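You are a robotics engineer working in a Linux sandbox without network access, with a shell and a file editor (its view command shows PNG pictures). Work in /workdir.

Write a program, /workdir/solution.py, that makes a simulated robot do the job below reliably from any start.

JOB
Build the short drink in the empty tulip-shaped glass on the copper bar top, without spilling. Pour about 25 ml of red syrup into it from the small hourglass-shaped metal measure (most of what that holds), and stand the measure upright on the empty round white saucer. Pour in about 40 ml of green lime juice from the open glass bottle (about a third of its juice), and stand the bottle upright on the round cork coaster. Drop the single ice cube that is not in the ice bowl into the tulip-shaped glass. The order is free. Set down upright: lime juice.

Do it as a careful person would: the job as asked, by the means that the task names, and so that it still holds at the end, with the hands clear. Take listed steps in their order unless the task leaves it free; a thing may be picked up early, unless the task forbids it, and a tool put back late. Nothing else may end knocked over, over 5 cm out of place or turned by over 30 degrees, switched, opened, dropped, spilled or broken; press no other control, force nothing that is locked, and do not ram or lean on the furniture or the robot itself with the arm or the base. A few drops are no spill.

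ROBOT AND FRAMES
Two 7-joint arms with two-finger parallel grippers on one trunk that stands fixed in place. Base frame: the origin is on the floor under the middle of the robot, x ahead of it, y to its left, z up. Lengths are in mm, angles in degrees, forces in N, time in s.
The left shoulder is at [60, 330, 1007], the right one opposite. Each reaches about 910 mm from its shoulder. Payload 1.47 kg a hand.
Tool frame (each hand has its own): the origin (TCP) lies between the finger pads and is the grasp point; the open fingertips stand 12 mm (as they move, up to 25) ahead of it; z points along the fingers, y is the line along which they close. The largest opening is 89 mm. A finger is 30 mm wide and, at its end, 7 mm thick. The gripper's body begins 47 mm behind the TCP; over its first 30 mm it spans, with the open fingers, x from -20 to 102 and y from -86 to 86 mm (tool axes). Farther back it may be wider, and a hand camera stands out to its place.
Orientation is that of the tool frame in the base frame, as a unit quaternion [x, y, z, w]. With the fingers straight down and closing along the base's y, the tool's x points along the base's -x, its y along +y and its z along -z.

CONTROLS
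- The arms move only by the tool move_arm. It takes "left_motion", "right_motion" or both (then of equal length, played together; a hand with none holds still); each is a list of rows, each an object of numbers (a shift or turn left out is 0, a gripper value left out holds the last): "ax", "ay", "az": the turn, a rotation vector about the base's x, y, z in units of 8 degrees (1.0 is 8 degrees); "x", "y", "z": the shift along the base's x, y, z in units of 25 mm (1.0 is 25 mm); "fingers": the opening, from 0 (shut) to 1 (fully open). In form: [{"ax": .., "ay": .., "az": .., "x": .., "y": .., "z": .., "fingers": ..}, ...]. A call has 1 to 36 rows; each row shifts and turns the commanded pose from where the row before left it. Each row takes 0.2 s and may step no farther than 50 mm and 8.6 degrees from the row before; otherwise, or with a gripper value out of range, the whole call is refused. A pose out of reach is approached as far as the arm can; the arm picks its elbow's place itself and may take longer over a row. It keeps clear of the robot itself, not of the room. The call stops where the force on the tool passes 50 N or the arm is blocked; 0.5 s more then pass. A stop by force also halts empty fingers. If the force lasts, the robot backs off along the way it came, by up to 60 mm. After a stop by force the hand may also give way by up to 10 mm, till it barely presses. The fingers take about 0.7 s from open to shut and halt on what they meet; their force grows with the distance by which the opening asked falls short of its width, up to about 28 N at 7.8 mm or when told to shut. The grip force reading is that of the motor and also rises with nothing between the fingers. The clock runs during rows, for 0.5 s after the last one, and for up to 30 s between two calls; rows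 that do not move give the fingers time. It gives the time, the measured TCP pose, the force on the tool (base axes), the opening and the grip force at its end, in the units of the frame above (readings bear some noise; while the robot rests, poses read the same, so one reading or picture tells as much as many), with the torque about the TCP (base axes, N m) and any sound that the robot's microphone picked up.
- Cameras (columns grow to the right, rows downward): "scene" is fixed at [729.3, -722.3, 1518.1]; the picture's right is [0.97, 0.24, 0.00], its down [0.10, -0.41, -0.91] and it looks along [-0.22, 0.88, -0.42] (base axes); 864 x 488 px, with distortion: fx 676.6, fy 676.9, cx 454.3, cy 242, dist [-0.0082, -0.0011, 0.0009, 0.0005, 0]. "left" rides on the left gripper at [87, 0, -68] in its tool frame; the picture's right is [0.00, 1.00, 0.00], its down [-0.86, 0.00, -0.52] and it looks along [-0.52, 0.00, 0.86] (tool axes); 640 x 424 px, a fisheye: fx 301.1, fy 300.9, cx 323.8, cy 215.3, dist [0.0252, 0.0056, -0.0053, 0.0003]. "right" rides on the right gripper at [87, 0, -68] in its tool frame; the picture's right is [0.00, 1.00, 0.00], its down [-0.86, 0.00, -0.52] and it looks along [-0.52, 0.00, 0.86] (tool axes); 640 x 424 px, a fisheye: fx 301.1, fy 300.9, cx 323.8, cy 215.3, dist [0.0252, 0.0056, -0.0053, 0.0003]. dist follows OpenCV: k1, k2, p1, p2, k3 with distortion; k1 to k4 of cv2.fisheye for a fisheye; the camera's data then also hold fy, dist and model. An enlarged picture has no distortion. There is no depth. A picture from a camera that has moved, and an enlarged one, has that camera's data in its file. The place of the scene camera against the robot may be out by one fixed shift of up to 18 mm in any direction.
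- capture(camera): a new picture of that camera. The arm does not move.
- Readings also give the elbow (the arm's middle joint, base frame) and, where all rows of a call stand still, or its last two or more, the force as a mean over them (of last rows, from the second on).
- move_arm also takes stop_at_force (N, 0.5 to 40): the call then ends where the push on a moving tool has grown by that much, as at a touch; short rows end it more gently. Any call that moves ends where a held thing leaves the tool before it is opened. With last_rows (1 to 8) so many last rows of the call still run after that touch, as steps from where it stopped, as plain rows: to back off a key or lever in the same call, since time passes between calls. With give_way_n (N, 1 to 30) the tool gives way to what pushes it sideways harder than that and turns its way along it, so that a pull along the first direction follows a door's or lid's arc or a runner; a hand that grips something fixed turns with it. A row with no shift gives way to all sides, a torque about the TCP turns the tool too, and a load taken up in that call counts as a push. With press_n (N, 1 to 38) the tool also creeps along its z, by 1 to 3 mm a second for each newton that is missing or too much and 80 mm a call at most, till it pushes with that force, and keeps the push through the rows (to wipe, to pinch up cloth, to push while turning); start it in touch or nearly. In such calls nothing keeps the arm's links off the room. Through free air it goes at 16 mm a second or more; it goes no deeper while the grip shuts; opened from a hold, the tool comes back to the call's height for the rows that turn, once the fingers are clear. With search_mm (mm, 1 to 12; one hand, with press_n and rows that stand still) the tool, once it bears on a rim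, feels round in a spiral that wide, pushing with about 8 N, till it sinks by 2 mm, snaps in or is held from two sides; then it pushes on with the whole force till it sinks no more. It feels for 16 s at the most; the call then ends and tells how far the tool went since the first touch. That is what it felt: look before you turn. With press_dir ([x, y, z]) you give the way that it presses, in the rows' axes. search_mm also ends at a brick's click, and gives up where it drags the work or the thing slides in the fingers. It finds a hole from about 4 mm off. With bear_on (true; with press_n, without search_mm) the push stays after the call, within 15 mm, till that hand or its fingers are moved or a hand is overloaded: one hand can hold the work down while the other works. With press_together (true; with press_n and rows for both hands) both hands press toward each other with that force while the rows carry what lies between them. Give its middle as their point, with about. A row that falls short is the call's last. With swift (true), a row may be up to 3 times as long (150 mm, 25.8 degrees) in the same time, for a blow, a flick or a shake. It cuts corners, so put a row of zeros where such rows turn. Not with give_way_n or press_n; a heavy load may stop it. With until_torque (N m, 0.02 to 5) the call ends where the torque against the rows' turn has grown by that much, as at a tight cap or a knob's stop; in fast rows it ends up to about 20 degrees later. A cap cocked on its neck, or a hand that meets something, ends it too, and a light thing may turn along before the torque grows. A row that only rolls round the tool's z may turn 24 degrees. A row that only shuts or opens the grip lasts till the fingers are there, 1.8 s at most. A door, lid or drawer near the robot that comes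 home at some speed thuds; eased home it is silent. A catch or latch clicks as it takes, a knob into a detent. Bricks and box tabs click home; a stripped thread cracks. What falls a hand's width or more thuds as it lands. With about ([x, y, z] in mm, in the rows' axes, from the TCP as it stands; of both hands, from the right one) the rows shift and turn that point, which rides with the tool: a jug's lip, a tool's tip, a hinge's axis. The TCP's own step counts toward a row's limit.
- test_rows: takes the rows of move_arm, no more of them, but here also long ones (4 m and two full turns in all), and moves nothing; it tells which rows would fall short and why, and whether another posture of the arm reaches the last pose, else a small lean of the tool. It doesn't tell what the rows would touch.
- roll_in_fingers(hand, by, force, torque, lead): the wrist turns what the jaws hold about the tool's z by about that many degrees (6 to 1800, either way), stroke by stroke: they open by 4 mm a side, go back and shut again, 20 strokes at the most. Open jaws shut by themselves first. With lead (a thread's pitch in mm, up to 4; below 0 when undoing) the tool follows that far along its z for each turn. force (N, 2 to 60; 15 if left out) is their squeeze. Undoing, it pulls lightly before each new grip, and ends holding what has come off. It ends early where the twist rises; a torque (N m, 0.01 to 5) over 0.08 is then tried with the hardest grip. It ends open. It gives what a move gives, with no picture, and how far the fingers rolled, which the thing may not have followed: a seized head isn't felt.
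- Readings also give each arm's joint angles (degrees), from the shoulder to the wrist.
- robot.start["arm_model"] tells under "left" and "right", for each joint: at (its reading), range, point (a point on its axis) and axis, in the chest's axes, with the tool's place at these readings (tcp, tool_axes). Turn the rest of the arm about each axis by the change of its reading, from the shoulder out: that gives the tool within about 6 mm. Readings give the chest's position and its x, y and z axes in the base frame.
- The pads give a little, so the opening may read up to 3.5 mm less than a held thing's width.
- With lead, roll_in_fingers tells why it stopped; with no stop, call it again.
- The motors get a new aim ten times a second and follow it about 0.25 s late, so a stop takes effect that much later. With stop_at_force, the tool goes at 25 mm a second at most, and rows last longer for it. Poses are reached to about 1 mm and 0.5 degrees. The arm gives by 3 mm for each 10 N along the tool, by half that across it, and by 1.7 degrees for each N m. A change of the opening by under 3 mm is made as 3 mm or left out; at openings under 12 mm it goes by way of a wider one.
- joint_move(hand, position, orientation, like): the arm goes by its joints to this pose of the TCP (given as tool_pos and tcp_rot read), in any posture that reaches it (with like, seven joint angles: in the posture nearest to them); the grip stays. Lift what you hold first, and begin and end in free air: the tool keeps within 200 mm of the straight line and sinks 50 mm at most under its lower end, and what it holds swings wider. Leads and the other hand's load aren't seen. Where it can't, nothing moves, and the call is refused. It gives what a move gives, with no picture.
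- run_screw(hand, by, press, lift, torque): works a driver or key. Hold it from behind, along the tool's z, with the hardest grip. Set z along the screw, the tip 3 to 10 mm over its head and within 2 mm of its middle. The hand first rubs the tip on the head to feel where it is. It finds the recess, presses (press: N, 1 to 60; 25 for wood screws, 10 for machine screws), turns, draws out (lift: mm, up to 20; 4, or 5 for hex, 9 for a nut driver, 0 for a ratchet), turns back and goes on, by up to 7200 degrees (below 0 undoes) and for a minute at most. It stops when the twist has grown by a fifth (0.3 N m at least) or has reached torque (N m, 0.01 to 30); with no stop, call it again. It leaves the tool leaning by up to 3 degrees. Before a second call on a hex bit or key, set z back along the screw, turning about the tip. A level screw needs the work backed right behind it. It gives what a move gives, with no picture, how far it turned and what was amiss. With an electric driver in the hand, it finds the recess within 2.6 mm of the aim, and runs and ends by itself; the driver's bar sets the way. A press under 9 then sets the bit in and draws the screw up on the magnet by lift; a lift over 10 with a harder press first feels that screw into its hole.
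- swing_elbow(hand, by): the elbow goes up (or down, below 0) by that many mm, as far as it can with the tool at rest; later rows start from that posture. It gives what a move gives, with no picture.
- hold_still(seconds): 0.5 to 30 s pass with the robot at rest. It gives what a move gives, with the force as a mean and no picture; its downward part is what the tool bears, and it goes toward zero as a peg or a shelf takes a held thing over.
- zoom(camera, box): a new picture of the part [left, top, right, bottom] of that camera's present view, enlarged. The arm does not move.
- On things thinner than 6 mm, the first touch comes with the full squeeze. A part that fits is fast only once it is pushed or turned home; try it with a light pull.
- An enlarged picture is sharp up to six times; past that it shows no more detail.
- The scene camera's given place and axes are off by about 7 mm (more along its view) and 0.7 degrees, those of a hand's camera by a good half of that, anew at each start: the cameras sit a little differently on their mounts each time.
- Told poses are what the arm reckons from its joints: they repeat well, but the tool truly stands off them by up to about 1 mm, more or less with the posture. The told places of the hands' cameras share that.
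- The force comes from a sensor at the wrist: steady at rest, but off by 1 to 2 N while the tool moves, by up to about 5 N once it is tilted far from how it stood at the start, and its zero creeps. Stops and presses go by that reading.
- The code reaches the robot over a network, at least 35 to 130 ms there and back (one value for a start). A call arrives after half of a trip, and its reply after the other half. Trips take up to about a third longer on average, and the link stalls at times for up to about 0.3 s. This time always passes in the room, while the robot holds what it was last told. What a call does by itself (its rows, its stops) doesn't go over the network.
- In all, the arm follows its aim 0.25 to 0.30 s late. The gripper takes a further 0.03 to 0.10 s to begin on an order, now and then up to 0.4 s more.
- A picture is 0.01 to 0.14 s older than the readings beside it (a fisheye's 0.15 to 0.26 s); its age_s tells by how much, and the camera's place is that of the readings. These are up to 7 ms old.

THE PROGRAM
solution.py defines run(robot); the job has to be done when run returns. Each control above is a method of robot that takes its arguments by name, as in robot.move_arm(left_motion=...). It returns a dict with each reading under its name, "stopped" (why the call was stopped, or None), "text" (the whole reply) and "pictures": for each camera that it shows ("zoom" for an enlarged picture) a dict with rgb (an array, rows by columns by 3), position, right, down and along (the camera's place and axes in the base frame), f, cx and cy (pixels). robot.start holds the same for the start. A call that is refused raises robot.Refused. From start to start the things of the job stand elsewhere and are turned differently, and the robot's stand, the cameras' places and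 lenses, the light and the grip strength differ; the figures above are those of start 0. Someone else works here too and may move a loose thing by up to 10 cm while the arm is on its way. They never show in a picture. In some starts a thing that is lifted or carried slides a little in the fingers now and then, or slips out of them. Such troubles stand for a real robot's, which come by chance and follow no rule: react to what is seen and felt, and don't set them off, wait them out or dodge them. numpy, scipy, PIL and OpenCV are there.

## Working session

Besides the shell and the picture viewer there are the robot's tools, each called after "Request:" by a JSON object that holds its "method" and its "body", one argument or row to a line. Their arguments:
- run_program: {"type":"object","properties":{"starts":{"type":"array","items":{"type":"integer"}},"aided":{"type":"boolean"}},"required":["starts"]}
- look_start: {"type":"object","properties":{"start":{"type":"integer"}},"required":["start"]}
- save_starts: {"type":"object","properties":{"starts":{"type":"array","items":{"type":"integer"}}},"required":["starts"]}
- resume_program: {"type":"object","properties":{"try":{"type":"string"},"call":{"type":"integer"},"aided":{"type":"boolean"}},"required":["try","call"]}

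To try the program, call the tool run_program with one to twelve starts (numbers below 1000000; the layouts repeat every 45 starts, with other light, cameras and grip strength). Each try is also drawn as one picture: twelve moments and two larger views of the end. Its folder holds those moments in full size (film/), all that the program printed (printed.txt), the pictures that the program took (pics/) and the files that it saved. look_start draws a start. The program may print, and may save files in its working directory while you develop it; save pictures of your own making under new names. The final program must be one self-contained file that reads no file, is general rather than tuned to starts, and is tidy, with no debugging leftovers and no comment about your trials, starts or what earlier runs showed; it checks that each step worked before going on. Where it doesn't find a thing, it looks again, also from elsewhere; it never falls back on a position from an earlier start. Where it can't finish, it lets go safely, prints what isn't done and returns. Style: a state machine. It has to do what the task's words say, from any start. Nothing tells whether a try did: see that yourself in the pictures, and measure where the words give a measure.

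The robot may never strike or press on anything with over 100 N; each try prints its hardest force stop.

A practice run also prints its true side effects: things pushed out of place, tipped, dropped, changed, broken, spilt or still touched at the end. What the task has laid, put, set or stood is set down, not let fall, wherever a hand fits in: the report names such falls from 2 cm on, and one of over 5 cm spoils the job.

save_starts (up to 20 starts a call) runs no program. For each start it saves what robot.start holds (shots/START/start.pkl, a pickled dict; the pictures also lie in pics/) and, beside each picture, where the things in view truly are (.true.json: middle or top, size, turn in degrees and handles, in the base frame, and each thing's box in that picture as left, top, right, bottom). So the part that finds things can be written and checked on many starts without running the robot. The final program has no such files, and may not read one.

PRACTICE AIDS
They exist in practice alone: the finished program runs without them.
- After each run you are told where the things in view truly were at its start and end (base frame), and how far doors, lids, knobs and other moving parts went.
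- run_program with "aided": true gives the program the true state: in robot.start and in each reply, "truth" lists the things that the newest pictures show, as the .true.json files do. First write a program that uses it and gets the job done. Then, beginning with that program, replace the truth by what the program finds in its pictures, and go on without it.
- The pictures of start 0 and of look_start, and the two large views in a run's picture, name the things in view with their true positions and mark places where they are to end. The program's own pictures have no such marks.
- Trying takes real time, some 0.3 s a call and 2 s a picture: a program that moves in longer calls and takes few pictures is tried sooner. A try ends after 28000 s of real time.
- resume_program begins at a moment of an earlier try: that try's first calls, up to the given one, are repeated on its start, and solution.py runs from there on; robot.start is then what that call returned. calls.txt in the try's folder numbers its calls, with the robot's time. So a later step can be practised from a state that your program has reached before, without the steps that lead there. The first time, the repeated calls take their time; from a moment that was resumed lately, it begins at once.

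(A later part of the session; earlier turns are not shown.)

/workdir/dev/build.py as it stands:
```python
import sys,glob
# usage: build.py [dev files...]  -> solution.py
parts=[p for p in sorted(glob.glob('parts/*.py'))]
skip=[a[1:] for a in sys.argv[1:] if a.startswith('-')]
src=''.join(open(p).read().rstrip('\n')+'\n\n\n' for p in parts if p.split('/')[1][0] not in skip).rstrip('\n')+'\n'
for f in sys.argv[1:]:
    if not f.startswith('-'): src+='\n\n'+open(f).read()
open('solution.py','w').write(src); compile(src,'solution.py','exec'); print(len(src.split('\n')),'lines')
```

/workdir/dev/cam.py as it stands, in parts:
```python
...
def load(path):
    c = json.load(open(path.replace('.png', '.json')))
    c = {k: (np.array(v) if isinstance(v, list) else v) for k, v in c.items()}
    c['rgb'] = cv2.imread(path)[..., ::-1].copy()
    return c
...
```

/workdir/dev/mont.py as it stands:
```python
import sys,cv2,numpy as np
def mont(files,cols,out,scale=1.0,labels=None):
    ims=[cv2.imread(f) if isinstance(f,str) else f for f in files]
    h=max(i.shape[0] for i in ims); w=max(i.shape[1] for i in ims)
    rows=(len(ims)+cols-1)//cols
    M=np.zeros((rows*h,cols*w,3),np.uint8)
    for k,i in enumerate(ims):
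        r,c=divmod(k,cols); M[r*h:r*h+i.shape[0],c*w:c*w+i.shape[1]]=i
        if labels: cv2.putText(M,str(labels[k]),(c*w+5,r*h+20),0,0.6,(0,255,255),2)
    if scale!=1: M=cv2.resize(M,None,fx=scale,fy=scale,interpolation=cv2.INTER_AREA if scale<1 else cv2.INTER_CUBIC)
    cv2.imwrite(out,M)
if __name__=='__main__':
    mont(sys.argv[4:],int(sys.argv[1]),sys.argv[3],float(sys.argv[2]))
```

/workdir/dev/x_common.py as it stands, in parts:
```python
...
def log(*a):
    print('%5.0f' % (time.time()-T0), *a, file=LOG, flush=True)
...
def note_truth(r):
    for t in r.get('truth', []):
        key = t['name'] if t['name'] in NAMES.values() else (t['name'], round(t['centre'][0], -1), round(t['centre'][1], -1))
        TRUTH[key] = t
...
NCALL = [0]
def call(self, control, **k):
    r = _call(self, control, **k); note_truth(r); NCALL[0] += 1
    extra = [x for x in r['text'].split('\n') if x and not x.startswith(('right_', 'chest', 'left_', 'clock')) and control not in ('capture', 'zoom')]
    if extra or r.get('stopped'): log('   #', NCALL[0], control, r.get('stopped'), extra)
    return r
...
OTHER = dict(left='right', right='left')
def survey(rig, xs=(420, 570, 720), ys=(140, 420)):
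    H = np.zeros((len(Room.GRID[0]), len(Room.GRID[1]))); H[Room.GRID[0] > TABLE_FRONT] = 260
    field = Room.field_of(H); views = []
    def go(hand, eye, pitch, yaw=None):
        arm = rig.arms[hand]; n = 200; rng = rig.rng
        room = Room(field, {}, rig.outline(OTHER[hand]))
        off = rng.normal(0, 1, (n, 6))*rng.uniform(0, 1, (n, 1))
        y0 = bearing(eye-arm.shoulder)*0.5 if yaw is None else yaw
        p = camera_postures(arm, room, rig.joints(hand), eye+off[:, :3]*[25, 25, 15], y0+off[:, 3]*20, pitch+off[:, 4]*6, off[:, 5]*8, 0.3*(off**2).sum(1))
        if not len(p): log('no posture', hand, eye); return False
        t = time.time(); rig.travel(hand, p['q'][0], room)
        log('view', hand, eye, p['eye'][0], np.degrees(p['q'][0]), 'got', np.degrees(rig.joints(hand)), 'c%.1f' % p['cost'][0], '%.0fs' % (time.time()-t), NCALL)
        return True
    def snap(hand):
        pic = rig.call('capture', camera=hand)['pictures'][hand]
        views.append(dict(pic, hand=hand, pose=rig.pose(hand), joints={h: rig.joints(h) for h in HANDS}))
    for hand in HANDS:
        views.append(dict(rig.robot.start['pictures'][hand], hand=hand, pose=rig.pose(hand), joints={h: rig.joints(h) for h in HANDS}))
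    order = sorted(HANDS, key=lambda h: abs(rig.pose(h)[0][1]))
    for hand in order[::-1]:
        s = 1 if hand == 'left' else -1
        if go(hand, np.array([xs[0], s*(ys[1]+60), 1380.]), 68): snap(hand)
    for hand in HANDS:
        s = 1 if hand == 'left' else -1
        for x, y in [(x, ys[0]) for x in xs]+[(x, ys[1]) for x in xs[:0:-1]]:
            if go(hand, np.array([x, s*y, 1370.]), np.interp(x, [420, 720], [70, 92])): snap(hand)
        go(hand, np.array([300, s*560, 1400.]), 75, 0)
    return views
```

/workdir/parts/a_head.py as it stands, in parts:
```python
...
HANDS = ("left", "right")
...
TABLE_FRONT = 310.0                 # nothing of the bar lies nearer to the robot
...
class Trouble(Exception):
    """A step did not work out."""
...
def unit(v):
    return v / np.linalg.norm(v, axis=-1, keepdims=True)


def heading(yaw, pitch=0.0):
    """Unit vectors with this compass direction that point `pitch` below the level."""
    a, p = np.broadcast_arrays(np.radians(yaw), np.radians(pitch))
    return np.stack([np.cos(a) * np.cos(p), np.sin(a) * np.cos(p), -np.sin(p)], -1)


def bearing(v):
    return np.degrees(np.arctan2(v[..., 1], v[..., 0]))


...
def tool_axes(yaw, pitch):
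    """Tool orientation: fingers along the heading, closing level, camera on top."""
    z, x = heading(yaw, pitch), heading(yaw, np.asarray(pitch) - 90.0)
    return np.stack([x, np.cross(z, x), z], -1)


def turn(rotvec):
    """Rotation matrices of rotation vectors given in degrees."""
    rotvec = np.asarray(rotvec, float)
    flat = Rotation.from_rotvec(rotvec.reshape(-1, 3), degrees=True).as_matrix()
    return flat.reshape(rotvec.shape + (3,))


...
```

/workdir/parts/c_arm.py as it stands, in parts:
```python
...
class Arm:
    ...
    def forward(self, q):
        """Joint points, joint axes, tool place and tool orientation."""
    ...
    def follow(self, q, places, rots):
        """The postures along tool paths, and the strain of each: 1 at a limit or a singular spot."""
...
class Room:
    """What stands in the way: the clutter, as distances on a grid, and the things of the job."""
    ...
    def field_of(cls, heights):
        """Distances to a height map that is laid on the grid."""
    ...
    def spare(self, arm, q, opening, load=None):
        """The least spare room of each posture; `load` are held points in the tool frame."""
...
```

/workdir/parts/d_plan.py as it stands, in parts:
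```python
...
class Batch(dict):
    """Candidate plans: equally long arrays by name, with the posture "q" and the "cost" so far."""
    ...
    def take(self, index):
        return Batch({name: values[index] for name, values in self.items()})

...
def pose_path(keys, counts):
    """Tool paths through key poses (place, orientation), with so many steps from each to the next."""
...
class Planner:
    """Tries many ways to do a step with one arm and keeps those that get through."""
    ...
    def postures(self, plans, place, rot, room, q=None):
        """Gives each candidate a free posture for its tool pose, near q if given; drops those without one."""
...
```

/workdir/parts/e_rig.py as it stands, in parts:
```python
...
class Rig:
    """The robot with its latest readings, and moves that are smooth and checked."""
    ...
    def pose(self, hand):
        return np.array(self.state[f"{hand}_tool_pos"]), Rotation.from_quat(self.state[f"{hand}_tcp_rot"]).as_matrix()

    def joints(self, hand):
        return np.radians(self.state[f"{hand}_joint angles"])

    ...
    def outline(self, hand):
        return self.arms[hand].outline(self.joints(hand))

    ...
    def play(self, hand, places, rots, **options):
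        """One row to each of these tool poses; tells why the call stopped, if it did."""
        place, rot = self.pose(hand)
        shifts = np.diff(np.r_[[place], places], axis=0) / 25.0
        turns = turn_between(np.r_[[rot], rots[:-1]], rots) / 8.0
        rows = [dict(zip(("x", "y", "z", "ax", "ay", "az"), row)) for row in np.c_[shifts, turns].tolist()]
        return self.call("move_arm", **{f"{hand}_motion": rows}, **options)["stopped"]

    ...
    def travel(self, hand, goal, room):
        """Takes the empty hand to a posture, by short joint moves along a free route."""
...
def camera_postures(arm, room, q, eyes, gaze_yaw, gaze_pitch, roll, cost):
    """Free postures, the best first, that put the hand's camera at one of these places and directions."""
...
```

```bash
cd /workdir; cat runs/008_start0/log.txt; tail -5 runs/008_start0/calls.txt; python3 - <<'EOF'
import pickle,sys; sys.path.insert(0,'dev')
from mont import mont
V=pickle.load(open('runs/008_start0/survey.pkl','rb'))
mont([v['rgb'][...,::-1] for v in V[2:]],3,'view/a.png',0.9)
EOF
```

```text
    7 view left [ 420.  480. 1380.] [ 419.1  480.8 1382.8] [  1.7 -49.4 -21.1 128.6   2.   46.7 -23.3] got [  1.  -49.3 -20.9 128.6   2.8  46.8 -23.6] c3.2 6s [4]
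   13 view right [ 420. -480. 1380.] [ 415.2 -480.3 1376.3] [-22.4 -45.3  -7.8 127.1  21.4  53.8 -36.3] got [-20.4 -45.7  -9.  127.4  19.7  53.2 -35.1] c3.0 5s [9]
   17 view left [ 420.  140. 1370.] [ 418.4  147.2 1370.5] [  7.2 -47.3  13.2 129.7  13.7  46.6  -6. ] got [  7.7 -47.3  12.9 129.6  13.   46.8  -5.5] c1.0 3s [12]
   21 view left [ 570.  140. 1370.] [ 567.7  141.5 1368.9] [ -2.4 -18.5  19.7 104.6   4.2  51.5   2.8] got [ -2.  -18.7  19.5 104.8   4.   51.4   2.6] c1.0 3s [14]
   26 view left [ 720.  140. 1370.] [ 710.5  142.9 1367.9] [ 0.4 18.1 22.4 57.1 -8.8 75.3  3.3] got [ 0.7 18.1 22.1 57.  -8.6 75.4  3.2] c1.5 3s [17]
   29 view left [ 720.  420. 1370.] [ 724.8  418.7 1369.6] [-17.5  18.2  13.9  54.3  -4.5  79.4  -0.1] got [-16.3  17.6  11.6  55.1  -3.2  79.   -0.9] c0.6 2s [19]
   36 view left [ 570.  420. 1370.] [ 571.1  422.2 1371.3] [-23.3 -20.6   8.3 105.   10.4  57.3 -11.8] got [-21.  -20.5   6.7 104.9   9.3  57.2 -11.2] c1.4 4s [22]
   41 view left [ 300.  560. 1400.] [ 300.   560.7 1403.5] [-25.3 -49.4 -20.5 116.9  11.7  73.1 -37.2] got [-24.2 -49.5 -20.8 116.7  10.9  73.2 -36.5] c1.2 3s [25]
   44 view right [ 420. -140. 1370.] [ 418.7 -137.5 1370. ] [-12.4 -51.6  24.1 127.9  33.1  52.  -18.7] got [-10.8 -51.1  23.5 127.9  31.4  51.5 -17.2] c1.0 3s [27]
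   47 view right [ 570. -140. 1370.] [ 569.3 -141.1 1370.7] [-27.9 -22.6  38.4 102.3  16.9  55.3  -4.4] got [-27.  -22.5  37.9 102.3  16.4  55.4  -4.1] c1.1 2s [29]
   52 view right [ 720. -140. 1370.] [ 713.5 -142.9 1369.8] [-13.1  25.7  51.7  51.2 -28.4  82.   13.4] got [-11.8  25.   48.7  51.3 -26.4  81.7  12.8] c1.9 3s [32]
   55 view right [ 720. -420. 1370.] [ 725.7 -422.5 1371.5] [-34.8  22.1  44.   53.4 -21.8  80.9  11.1] got [-32.2  20.8  38.7  54.  -18.6  80.3   9.7] c0.7 1s [34]
   59 view right [ 570. -420. 1370.] [ 567.  -422.  1369.4] [-47.9 -25.3  27.9 106.   17.6  57.9  -9.1] got [-48.9 -25.8  28.5 106.3  18.2  57.8  -9.5] c1.8 3s [37]
   64 view right [ 300. -560. 1400.] [ 301.  -559.4 1400. ] [-43.5 -46.5 -12.5 117.7  23.1  75.2 -45.5] got [-42.  -47.1 -13.  118.1  22.   74.5 -44.6] c1.4 3s [40]
   64 {'glass': array([387.,  43.]), 'measure': array([508., 177.]), 'bottle': array([420., 165.]), 'cube': array([435., -62.]), 'coaster': array([606., 126.]), 'saucer': array([849.,  90.])}
   69 MOVE bottle left True None {'cost': np.float64(7.675946854383043), 'pitch': np.float64(17.551553816479263), 'opening': np.float64(89.0), 'width': np.float64(71.0), 'foot': array([-58.9,   0. ,  23.3]), 'grasp_yaw': np.float64(-62.27977613033039), 'yaw': np.float64(65.94172912802907), 'at': array([606., 126., 971.]), 'way_in': array([-4.1,  7.7, 95. ]), 'q': array([ 0.5,  0.8,  0.7,  1.2, -1.5,  2.2,  2.1]), 'grasp_q': array([ 1.3, -1.6, -1.6,  2.9, -1.3,  0.3, -0.3]), 'ready_q': array([ 1.3, -1.6, -1.2,  2.8, -1. ,  0.5, -0.2]), 'pour_yaw': np.float64(2.483692119658997), 'pour_side': np.float64(-90.0), 'pour_vias': array([[ 390. ,  164.6, 1135. ],
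       [ 385.5,   78. , 1135. ]]), 'pour_q': array([ 0.5, -0.8,  0.5,  2.6, -1.1,  0.7,  1.7]), 'stand_at': array([606., 126., 946.]), 'stand_yaw': np.float64(65.94172912802907), 'way_out': array([-28.9, -64.8,  29.1]), 'stand_vias': array([[ 348.9,  137.7, 1059. ],
       [ 597.2,  154.7, 1059. ]])}
   73    # 41 move_arm None ["left joints allow a turn about the tool's z of: [190.0, -240.0]"]
43 59.2 s joint_move
44 60.4 s joint_move
45 63.0 s joint_move
46 64.7 s joint_move
47 66.0 s joint_move
```

View /workdir/view/a.png

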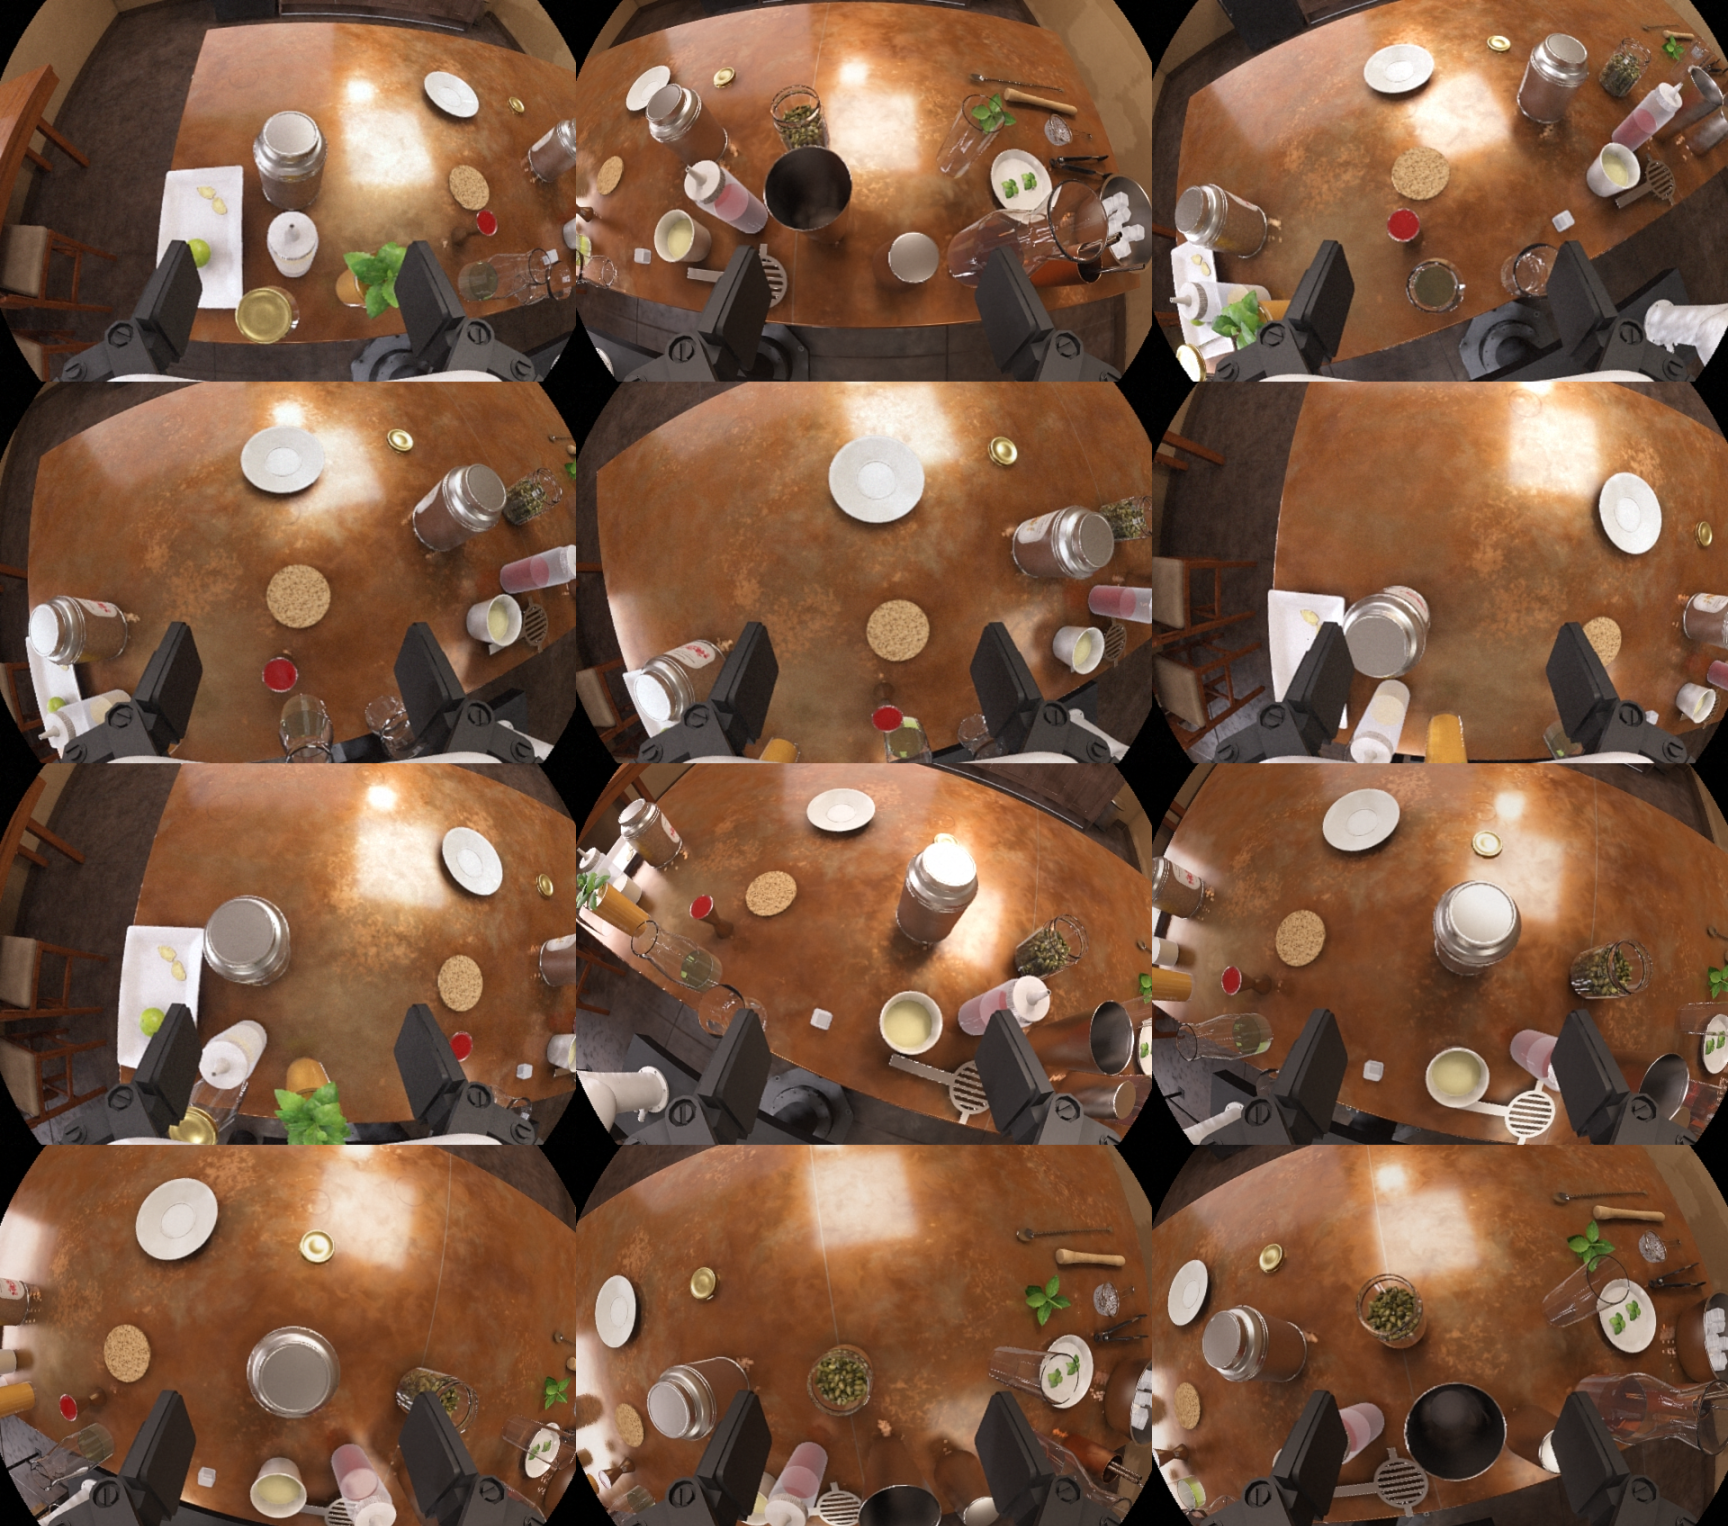

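```bash
cd /workdir; cat >> dev/x_common.py <<'EOF'
_js = Rig.joint_step
def joint_step(self, hand, q):
    ok = _js(self, hand, q); arm = self.arms[hand]
    d = np.linalg.norm(arm.forward(self.joints(hand))[0]-arm.forward(q)[0], axis=1).max()
    if d > 15 or not ok: log('   step', NCALL, hand, np.degrees(q), 'got', np.degrees(self.joints(hand)), 'off %.0f' % d, ok)
    return ok
Rig.joint_step = joint_step
_jr = joint_route
def joint_route(arm, room, start, goal, opening):
    r = _jr(arm, room, start, goal, opening)
    if r is None: log('   no route', np.degrees(start), np.degrees(goal), room.spare(arm, np.array([start, goal]), opening))
    return r
EOF
sed -i 's/xs=(420, 570, 720)/xs=(330, 490, 660)/; s/np.interp(x, \[420, 720\], \[70, 92\])/np.interp(x, [330, 660], [72, 98])/; s/ys\[1\]+60), 1380.\]), 68)/ys[1]+60), 1380.]), 72)/; s/np.array(\[300, s\*560, 1400.\]), 75, 0/np.array([330, s*600, 1400.]), 72, 0/' dev/x_common.py
python3 dev/build.py dev/x_common.py dev/x_pour.py
```

```text
1000 lines
```

Request:
{"method": "run_program", "body": {
  "starts": [1],
  "aided": true
}}

```text
start 1: the program crashed; ended at 104 s after 68 calls; force stops 0; side effects: bottle lime is still touched; picture: runs/009_start1/film.png
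truly, at the start (base frame, mm): spirit measure middle [456.0, 192.0, 984.0], turned -145.0 degrees; tulip glass middle [492.0, -54.0, 995.0], turned 11.0 degrees; saucer middle [869.0, 243.0, 950.0], turned 94.0 degrees; lime juice bottle middle [563.0, 307.0, 1025.0], turned 102.0 degrees; coaster middle [659.0, 160.0, 943.0], turned 73.0 degrees; ice cube middle [532.0, 47.0, 952.0], turned 57.0 degrees; nozzle cap middle [525.0, -288.0, 1113.0], turned 90.0 degrees; tin lid middle [666.0, -156.0, 1085.0], turned 118.0 degrees; juice cup middle [472.0, -182.0, 975.0], turned 90.0 degrees; mint sprig middle [438.0, 390.0, 1106.0], turned 64.0 degrees; hibiscus syrup bottle middle [525.0, -288.0, 1021.0], turned 90.0 degrees; tea tin middle [666.0, -156.0, 1015.0], turned 118.0 degrees; cocktail strainer middle [418.0, -271.0, 947.0], turned 90.0 degrees; bottle cap middle [406.0, 516.0, 1106.0], turned 100.0 degrees; long mocktail middle [438.0, 390.0, 1018.0], turned 90.0 degrees; nozzle cap middle [489.0, 486.0, 1113.0], turned 90.0 degrees
truly, at the end (base frame, mm): spirit measure middle [456.0, 192.0, 984.0], turned -145.0 degrees; tulip glass middle [492.0, -54.0, 995.0], turned 11.0 degrees; saucer middle [869.0, 243.0, 950.0], turned 94.0 degrees; lime juice bottle middle [500.0, -20.0, 1143.0], turned -19.0 degrees; coaster middle [659.0, 160.0, 943.0], turned 73.0 degrees; ice cube middle [532.0, 47.0, 952.0], turned 57.0 degrees; cocktail strainer middle [418.0, -271.0, 947.0], turned 90.0 degrees; tin lid middle [666.0, -156.0, 1085.0], turned 118.0 degrees; nozzle cap middle [525.0, -288.0, 1113.0], turned 90.0 degrees; juice cup middle [472.0, -182.0, 975.0], turned 90.0 degrees; hibiscus syrup bottle middle [525.0, -288.0, 1021.0], turned 90.0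 degrees; shaker tin middle [515.0, -420.0, 1027.0], turned 90.0 degrees; tea tin middle [666.0, -156.0, 1015.0], turned 118.0 degrees; shaker top middle [450.0, -535.0, 1004.0], turned 90.0 degrees; tea carafe middle [460.0, -660.0, 1065.0], turned 90.0 degrees; cardamom jar middle [665.0, -375.0, 1000.0], turned 90.0 degrees
Traceback (most recent call last):
  File "solution.py", line 972, in run
    observer(rig, other, room, glass, arm.outline(Q[0, ::3]), room.without('glass', v))
    ~~~~~~~~^^^^^^^^^^^^^^^^^^^^^^^^^^^^^^^^^^^^^^^^^^^^^^^^^^^^^^^^^^^^^^^^^^^^^^^^^^^
  File "solution.py", line 933, in observer
    rig.travel(hand, p['q'][0], Room(room.field, room.things, rig.outline(OTHER[hand])))
    ~~~~~~~~~~^^^^^^^^^^^^^^^^^^^^^^^^^^^^^^^^^^^^^^^^^^^^^^^^^^^^^^^^^^^^^^^^^^^^^^^^^^
  File "solution.py", line 810, in travel
    raise Trouble(f"no free way for the {hand} arm")
<run_path>.Trouble: no free way for the right arm
```

```bash
cd /workdir; cat runs/009_start1/log.txt | grep -v ' view '; tail -12 runs/009_start1/calls.txt
```

```text
   44 {'glass': array([492., -54.]), 'measure': array([456., 192.]), 'bottle': array([563., 307.]), 'cube': array([532.,  47.]), 'coaster': array([659., 160.]), 'saucer': array([869., 243.])}
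   49 MOVE bottle left True None {'cost': np.float64(4.4839898548957935), 'pitch': np.float64(14.98035870821894), 'opening': np.float64(89.0), 'width': np.float64(71.0), 'foot': array([-60.1,   0. ,  20.6]), 'grasp_yaw': np.float64(107.76108422192165), 'yaw': np.float64(19.632783892368295), 'at': array([659., 160., 971.]), 'way_in': array([  9.4, -29.4,  85.6]), 'q': array([-0.9,  0.5,  1.7,  2.1, -2. ,  1.2,  1.9]), 'grasp_q': array([-2.1, -1. ,  2.1,  1.3, -0.4,  1.8,  2. ]), 'ready_q': array([-2.2, -1. ,  2.1,  1. , -0.4,  2. ,  1.8]), 'pour_yaw': np.float64(-12.370040432398795), 'pour_side': np.float64(-90.0), 'pour_vias': array([[ 563. ,  307. , 1075. ],
       [ 499.5,  -19.8, 1075. ]]), 'pour_q': array([-1. ,  0.6,  2.1,  2.3, -2. ,  1.1,  1.8]), 'stand_at': array([659., 160., 946.]), 'stand_yaw': np.float64(19.632783892368295), 'way_out': array([-6.3, -2.2, 95.6]), 'stand_vias': array([[ 499.5,  -19.8, 1170. ],
       [ 659. ,  160. , 1170. ]])}
   52    # 42 move_arm None ["left joints allow a turn about the tool's z of: [190.0, -240.0]"]
   58    step [48] left [-123.8  -57.1  121.    58.3  -24.9  114.5  102.5] got [-121.9  -59.7  115.3   58.9  -20.8  113.2  100. ] off 16 True
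   59    # 49 move_arm None ["left joints allow a turn about the tool's z of: [290.0, -110.0]"]
   60 zoom was refused: 508.5739729629913 is not a number from 0 to 424
   61    # 51 move_arm None ["left joints allow a turn about the tool's z of: [300.0, -110.0]"]
   63 at grasp [52] [ 564.6  302.4 1002.8] [ 564.3  302.8 1003.4] [-117.5  -59.9  116.9   75.8  -17.8  102.   109.4] [-119.9  -56.   122.9   75.8  -22.6  103.2  112.4] ('bottle', [563.0, 307.0, 1025.0], 'tilt', 0)
   65    # 54 move_arm None ["left joints allow a turn about the tool's z of: [300.0, -110.0]"]
   66 closed [55] 70.0 27.2 [0.2, -0.3, 0.0] ('bottle', [563.0, 307.0, 1025.0], 'tilt', 0)
   68    # 56 move_arm None ["left joints allow a turn about the tool's z of: [300.0, -110.0]"]
   71 lifted [58] 70.0 weight 3.490 ('bottle', [563.0, 307.0, 1050.0], 'tilt', 0)
   74    # 59 move_arm None ["left joints allow a turn about the tool's z of: [280.0, -120.0]"]
   79    # 60 move_arm None ["left joints allow a turn about the tool's z of: [280.0, -140.0]"]
   84    # 61 move_arm None ["left joints allow a turn about the tool's z of: [290.0, -60.0]"]
   86    # 62 move_arm None ["left joints allow a turn about the tool's z of: [360.0, -50.0]"]
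   86 at pour [62] [-13.4 -22.2  50.  128.7 -99.7  15.7 122.8] [ -57.7   36.2  119.5  132.9 -115.5   64.1  104.8]
   86 observer 5 [ 242.3 -389.7 1131.9] 11.01203473034891
   89    step [63] right [-10.5 -62.7 -43.2 136.3   9.6  59.8 -56.9] got [-18.3 -56.5 -40.1 135.8  19.1  61.9 -64.8] off 47 False
   91    step [64] right [ -1.6 -76.8 -65.2 152.4  15.1  61.  -88.6] got [ -2.8 -74.2 -64.5 152.2  18.   61.8 -91.1] off 15 True
   93    step [65] right [  15.2  -97.1  -90.3  169.    11.2   60.  -112.4] got [   5.9  -46.2  -68.7  164.2   52.5   88.8 -150.5] off 270 False
   97    step [67] right [  15.2  -97.1  -90.3  169.    11.2   60.  -112.4] got [  14.   -77.2  -81.2  167.5   32.2   67.6 -130.5] off 110 False
56 76.7 s move_arm
57 79.3 s hold_still
58 79.4 s capture
59 82.2 s move_arm
60 86.8 s move_arm
61 91.5 s move_arm
62 92.9 s move_arm
63 95.1 s joint_move
64 97.7 s joint_move
65 99.7 s joint_move
66 102.3 s joint_move
67 104.2 s joint_move
```

View /workdir/runs/009_start1/film.png

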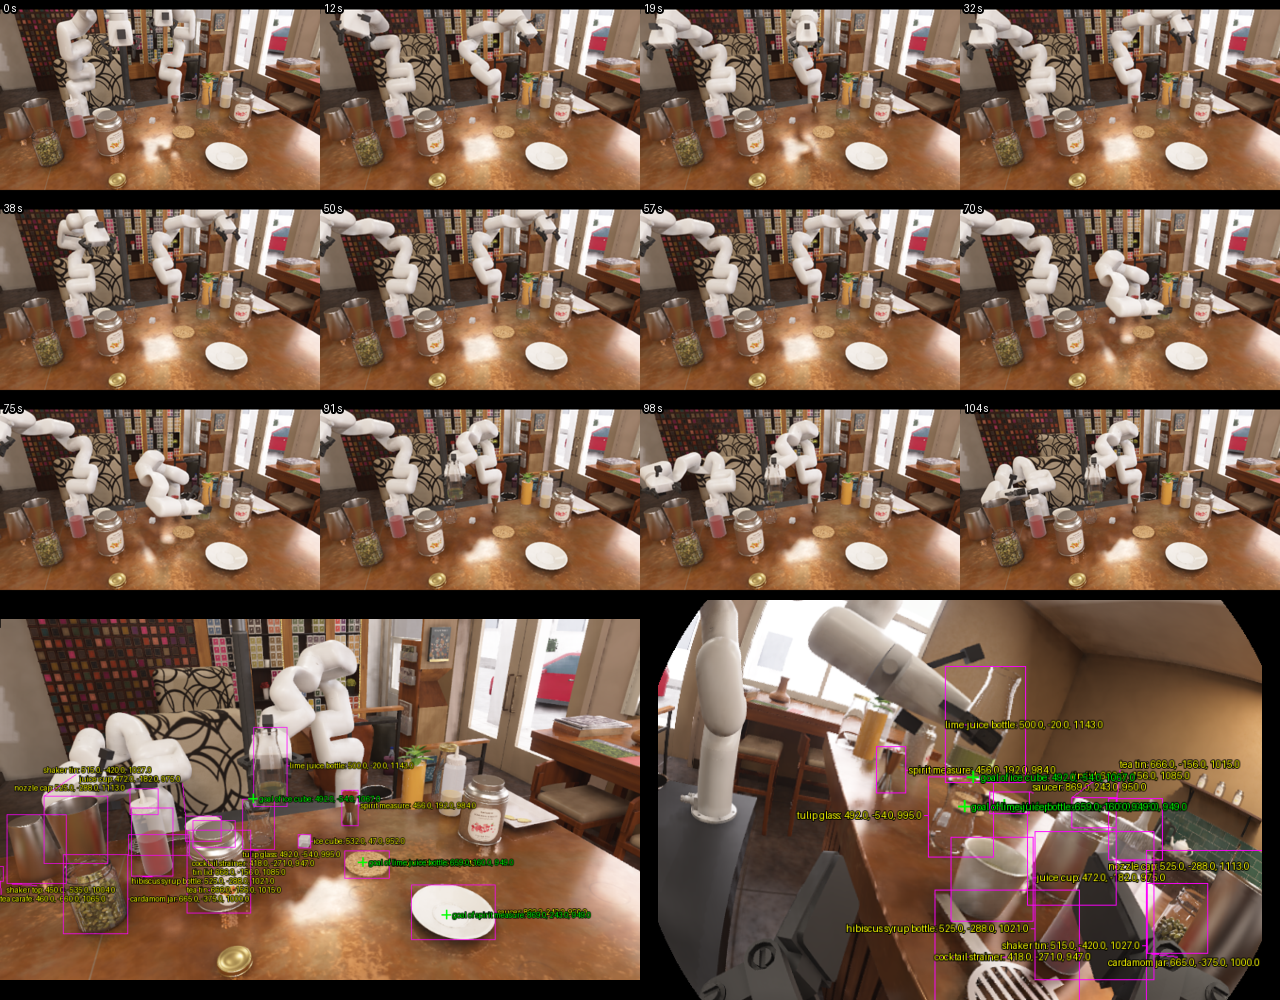

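```bash
cd /workdir; cat > dev/x_null.py <<'EOF'
def run(robot):
    rig = Rig(robot); note_truth(robot.start); rng = rig.rng
    H = np.zeros((len(Room.GRID[0]), len(Room.GRID[1]))); H[Room.GRID[0] > TABLE_FRONT+30] = 200; H[:, Room.GRID[1] < -500] = 260
    field = Room.field_of(H); data = []
    for hand in HANDS:
        other = OTHER[hand]; arm = rig.arms[hand]; s = 1 if other == 'left' else -1
        room = Room(field, {}, rig.outline(hand)); n = 100
        p = camera_postures(rig.arms[other], room, rig.joints(other), np.array([200, s*750, 1450.])+rng.normal(0, 20, (n, 3)), np.full(n, s*60.), np.full(n, 70.), np.zeros(n), np.zeros(n))
        rig.travel(other, p['q'][0], room)
        room = Room(field, {}, rig.outline(other))
        for ep in range(22):
            n = 300
            place = np.c_[rng.uniform(350, 780, n), -s*rng.uniform(-100, 550, n), rng.uniform(1210, 1300, n)]
            yaw = bearing(place-arm.shoulder)+rng.uniform(-110, 110, n); pitch = rng.uniform(5, 45, n)
            rot = turn((rng.choice([0, 0, 1], n)*rng.uniform(-90, 90, n))[:, None]*heading(yaw))@tool_axes(yaw, pitch)
            P = Planner(arm, room).postures(Batch(cost=np.zeros(n), opening=np.full(n, 89.)), place, rot, room)
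            P = P.take(room.spare(arm, P['q'], 89.) > 25)
            q = P['q'][0]
            route = joint_route(arm, room, rig.joints(hand), q, 89.)
            if route is None: continue
            try:
                for a, b in zip(route, route[1:]):
                    for sh in np.linspace(0, 1, int(np.ceil(np.abs((b-a)/rig.JOINT_STEP).max()))+1)[1:]:
                        q0 = rig.joints(hand); ok = rig.joint_step(hand, a+sh*(b-a)); data.append(dict(kind='jm', hand=hand, q0=q0, like=a+sh*(b-a), q1=rig.joints(hand)))
                        if not ok: raise Trouble('off')
            except Trouble as e: log(e)
            for k in range(9):
                q0 = rig.joints(hand); p0, R0 = rig.pose(hand); _, _, pm, Rm = arm.forward(q0)
                rows = int(rng.choice([2, 5, 10])); n = 60
                size = 0 if k == 0 else rng.choice([0.1, 0.4, 1, 1])
                d = unit(rng.normal(0, 1, (n, 3)))*rng.uniform(0, min(20*rows, 130), (n, 1))*size*rng.choice([0, 1, 1]); w = unit(rng.normal(0, 1, (n, 3)))*rng.uniform(0, min(5*rows, 30), (n, 1))*size*rng.choice([0, 1, 1])
                path = pose_path([(np.tile(pm, (n, 1)), np.tile(Rm, (n, 1, 1))), (pm+d, turn(w)@Rm)], [rows])
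                Q, strain = arm.follow(np.tile(q0, (n, 1)), *path)
                good = np.nonzero((strain < 0.8) & (room.spare(arm, Q, 89.).min(1) > 20))[0]
                if not len(good): break
                i = good[0]; pl, ro = pose_path([(p0[None], R0[None]), ((p0+d[i])[None], (turn(w[i])@R0)[None])], [rows])
                c0 = rig.state['clock']; st = rig.play(hand, pl[0], ro[0])
                data.append(dict(kind='mv', hand=hand, q0=q0, q1=rig.joints(hand), rows=rows, d=d[i], w=w[i], pose0=(p0, R0), pose1=rig.pose(hand), dt=rig.state['clock']-c0, st=st, elbow=rig.state[hand+'_elbow']))
            pickle.dump((robot.start['arm_model'], robot.start['chest position'], data), open('null.pkl', 'wb'))
EOF
sed -i "s/x.startswith(('right_', 'chest', 'left_', 'clock'))/x.startswith(('right_', 'chest', 'left_', 'clock', 'left joints allow', 'right joints allow'))/" dev/x_common.py
python3 dev/build.py dev/x_common.py dev/x_null.py
```

```text
948 lines
```

Request:
{"method": "run_program", "body": {
  "starts": [25],
  "aided": true
}}

```text
start 25: the program ran to its end; ended at 1018 s after 604 calls; force stops 0; side effects: none; picture: runs/010_start25/film.png
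truly, at the start (base frame, mm): spirit measure middle [504.0, 185.0, 984.0], turned -99.0 degrees; tulip glass middle [386.0, 108.0, 995.0], turned -75.0 degrees; saucer middle [810.0, 344.0, 950.0], turned 13.0 degrees; lime juice bottle middle [592.0, 348.0, 1025.0], turned -41.0 degrees; coaster middle [798.0, 102.0, 943.0], turned -123.0 degrees; ice cube middle [491.0, 83.0, 952.0], turned -21.0 degrees; mint sprig middle [438.0, 390.0, 1106.0], turned 64.0 degrees; tin lid middle [666.0, -156.0, 1085.0], turned 118.0 degrees; nozzle cap middle [525.0, -288.0, 1113.0], turned 90.0 degrees; juice cup middle [472.0, -182.0, 975.0], turned 90.0 degrees; bottle cap middle [406.0, 516.0, 1106.0], turned 100.0 degrees; long mocktail middle [438.0, 390.0, 1018.0], turned 90.0 degrees; nozzle cap middle [489.0, 486.0, 1113.0], turned 90.0 degrees; tea tin middle [666.0, -156.0, 1015.0], turned 118.0 degrees; hibiscus syrup bottle middle [525.0, -288.0, 1021.0], turned 90.0 degrees; glass bottle middle [406.0, 516.0, 1025.0], turned 100.0 degrees
truly, at the end (base frame, mm): spirit measure middle [504.0, 185.0, 984.0], turned -99.0 degrees; tulip glass middle [386.0, 108.0, 995.0], turned -75.0 degrees; saucer middle [810.0, 344.0, 950.0], turned 13.0 degrees; lime juice bottle middle [592.0, 348.0, 1025.0], turned -41.0 degrees; coaster middle [798.0, 102.0, 943.0], turned -123.0 degrees; ice cube middle [491.0, 83.0, 952.0], turned -21.0 degrees; nozzle cap middle [525.0, -288.0, 1113.0], turned 90.0 degrees; hibiscus syrup bottle middle [525.0, -288.0, 1021.0], turned 90.0 degrees; juice cup middle [472.0, -182.0, 975.0], turned 90.0 degrees; tin lid middle [666.0, -156.0, 1085.0], turned 118.0 degrees; shaker tin middle [515.0, -420.0, 1027.0], turned 90.0 degrees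; cocktail strainer middle [418.0, -271.0, 947.0], turned 90.0 degrees; tea tin middle [666.0, -156.0, 1015.0], turned 118.0 degrees; cardamom jar middle [665.0, -375.0, 1000.0], turned 90.0 degrees; shaker top middle [450.0, -535.0, 1004.0], turned 90.0 degrees; bottle cap middle [406.0, 516.0, 1106.0], turned 100.0 degrees
```

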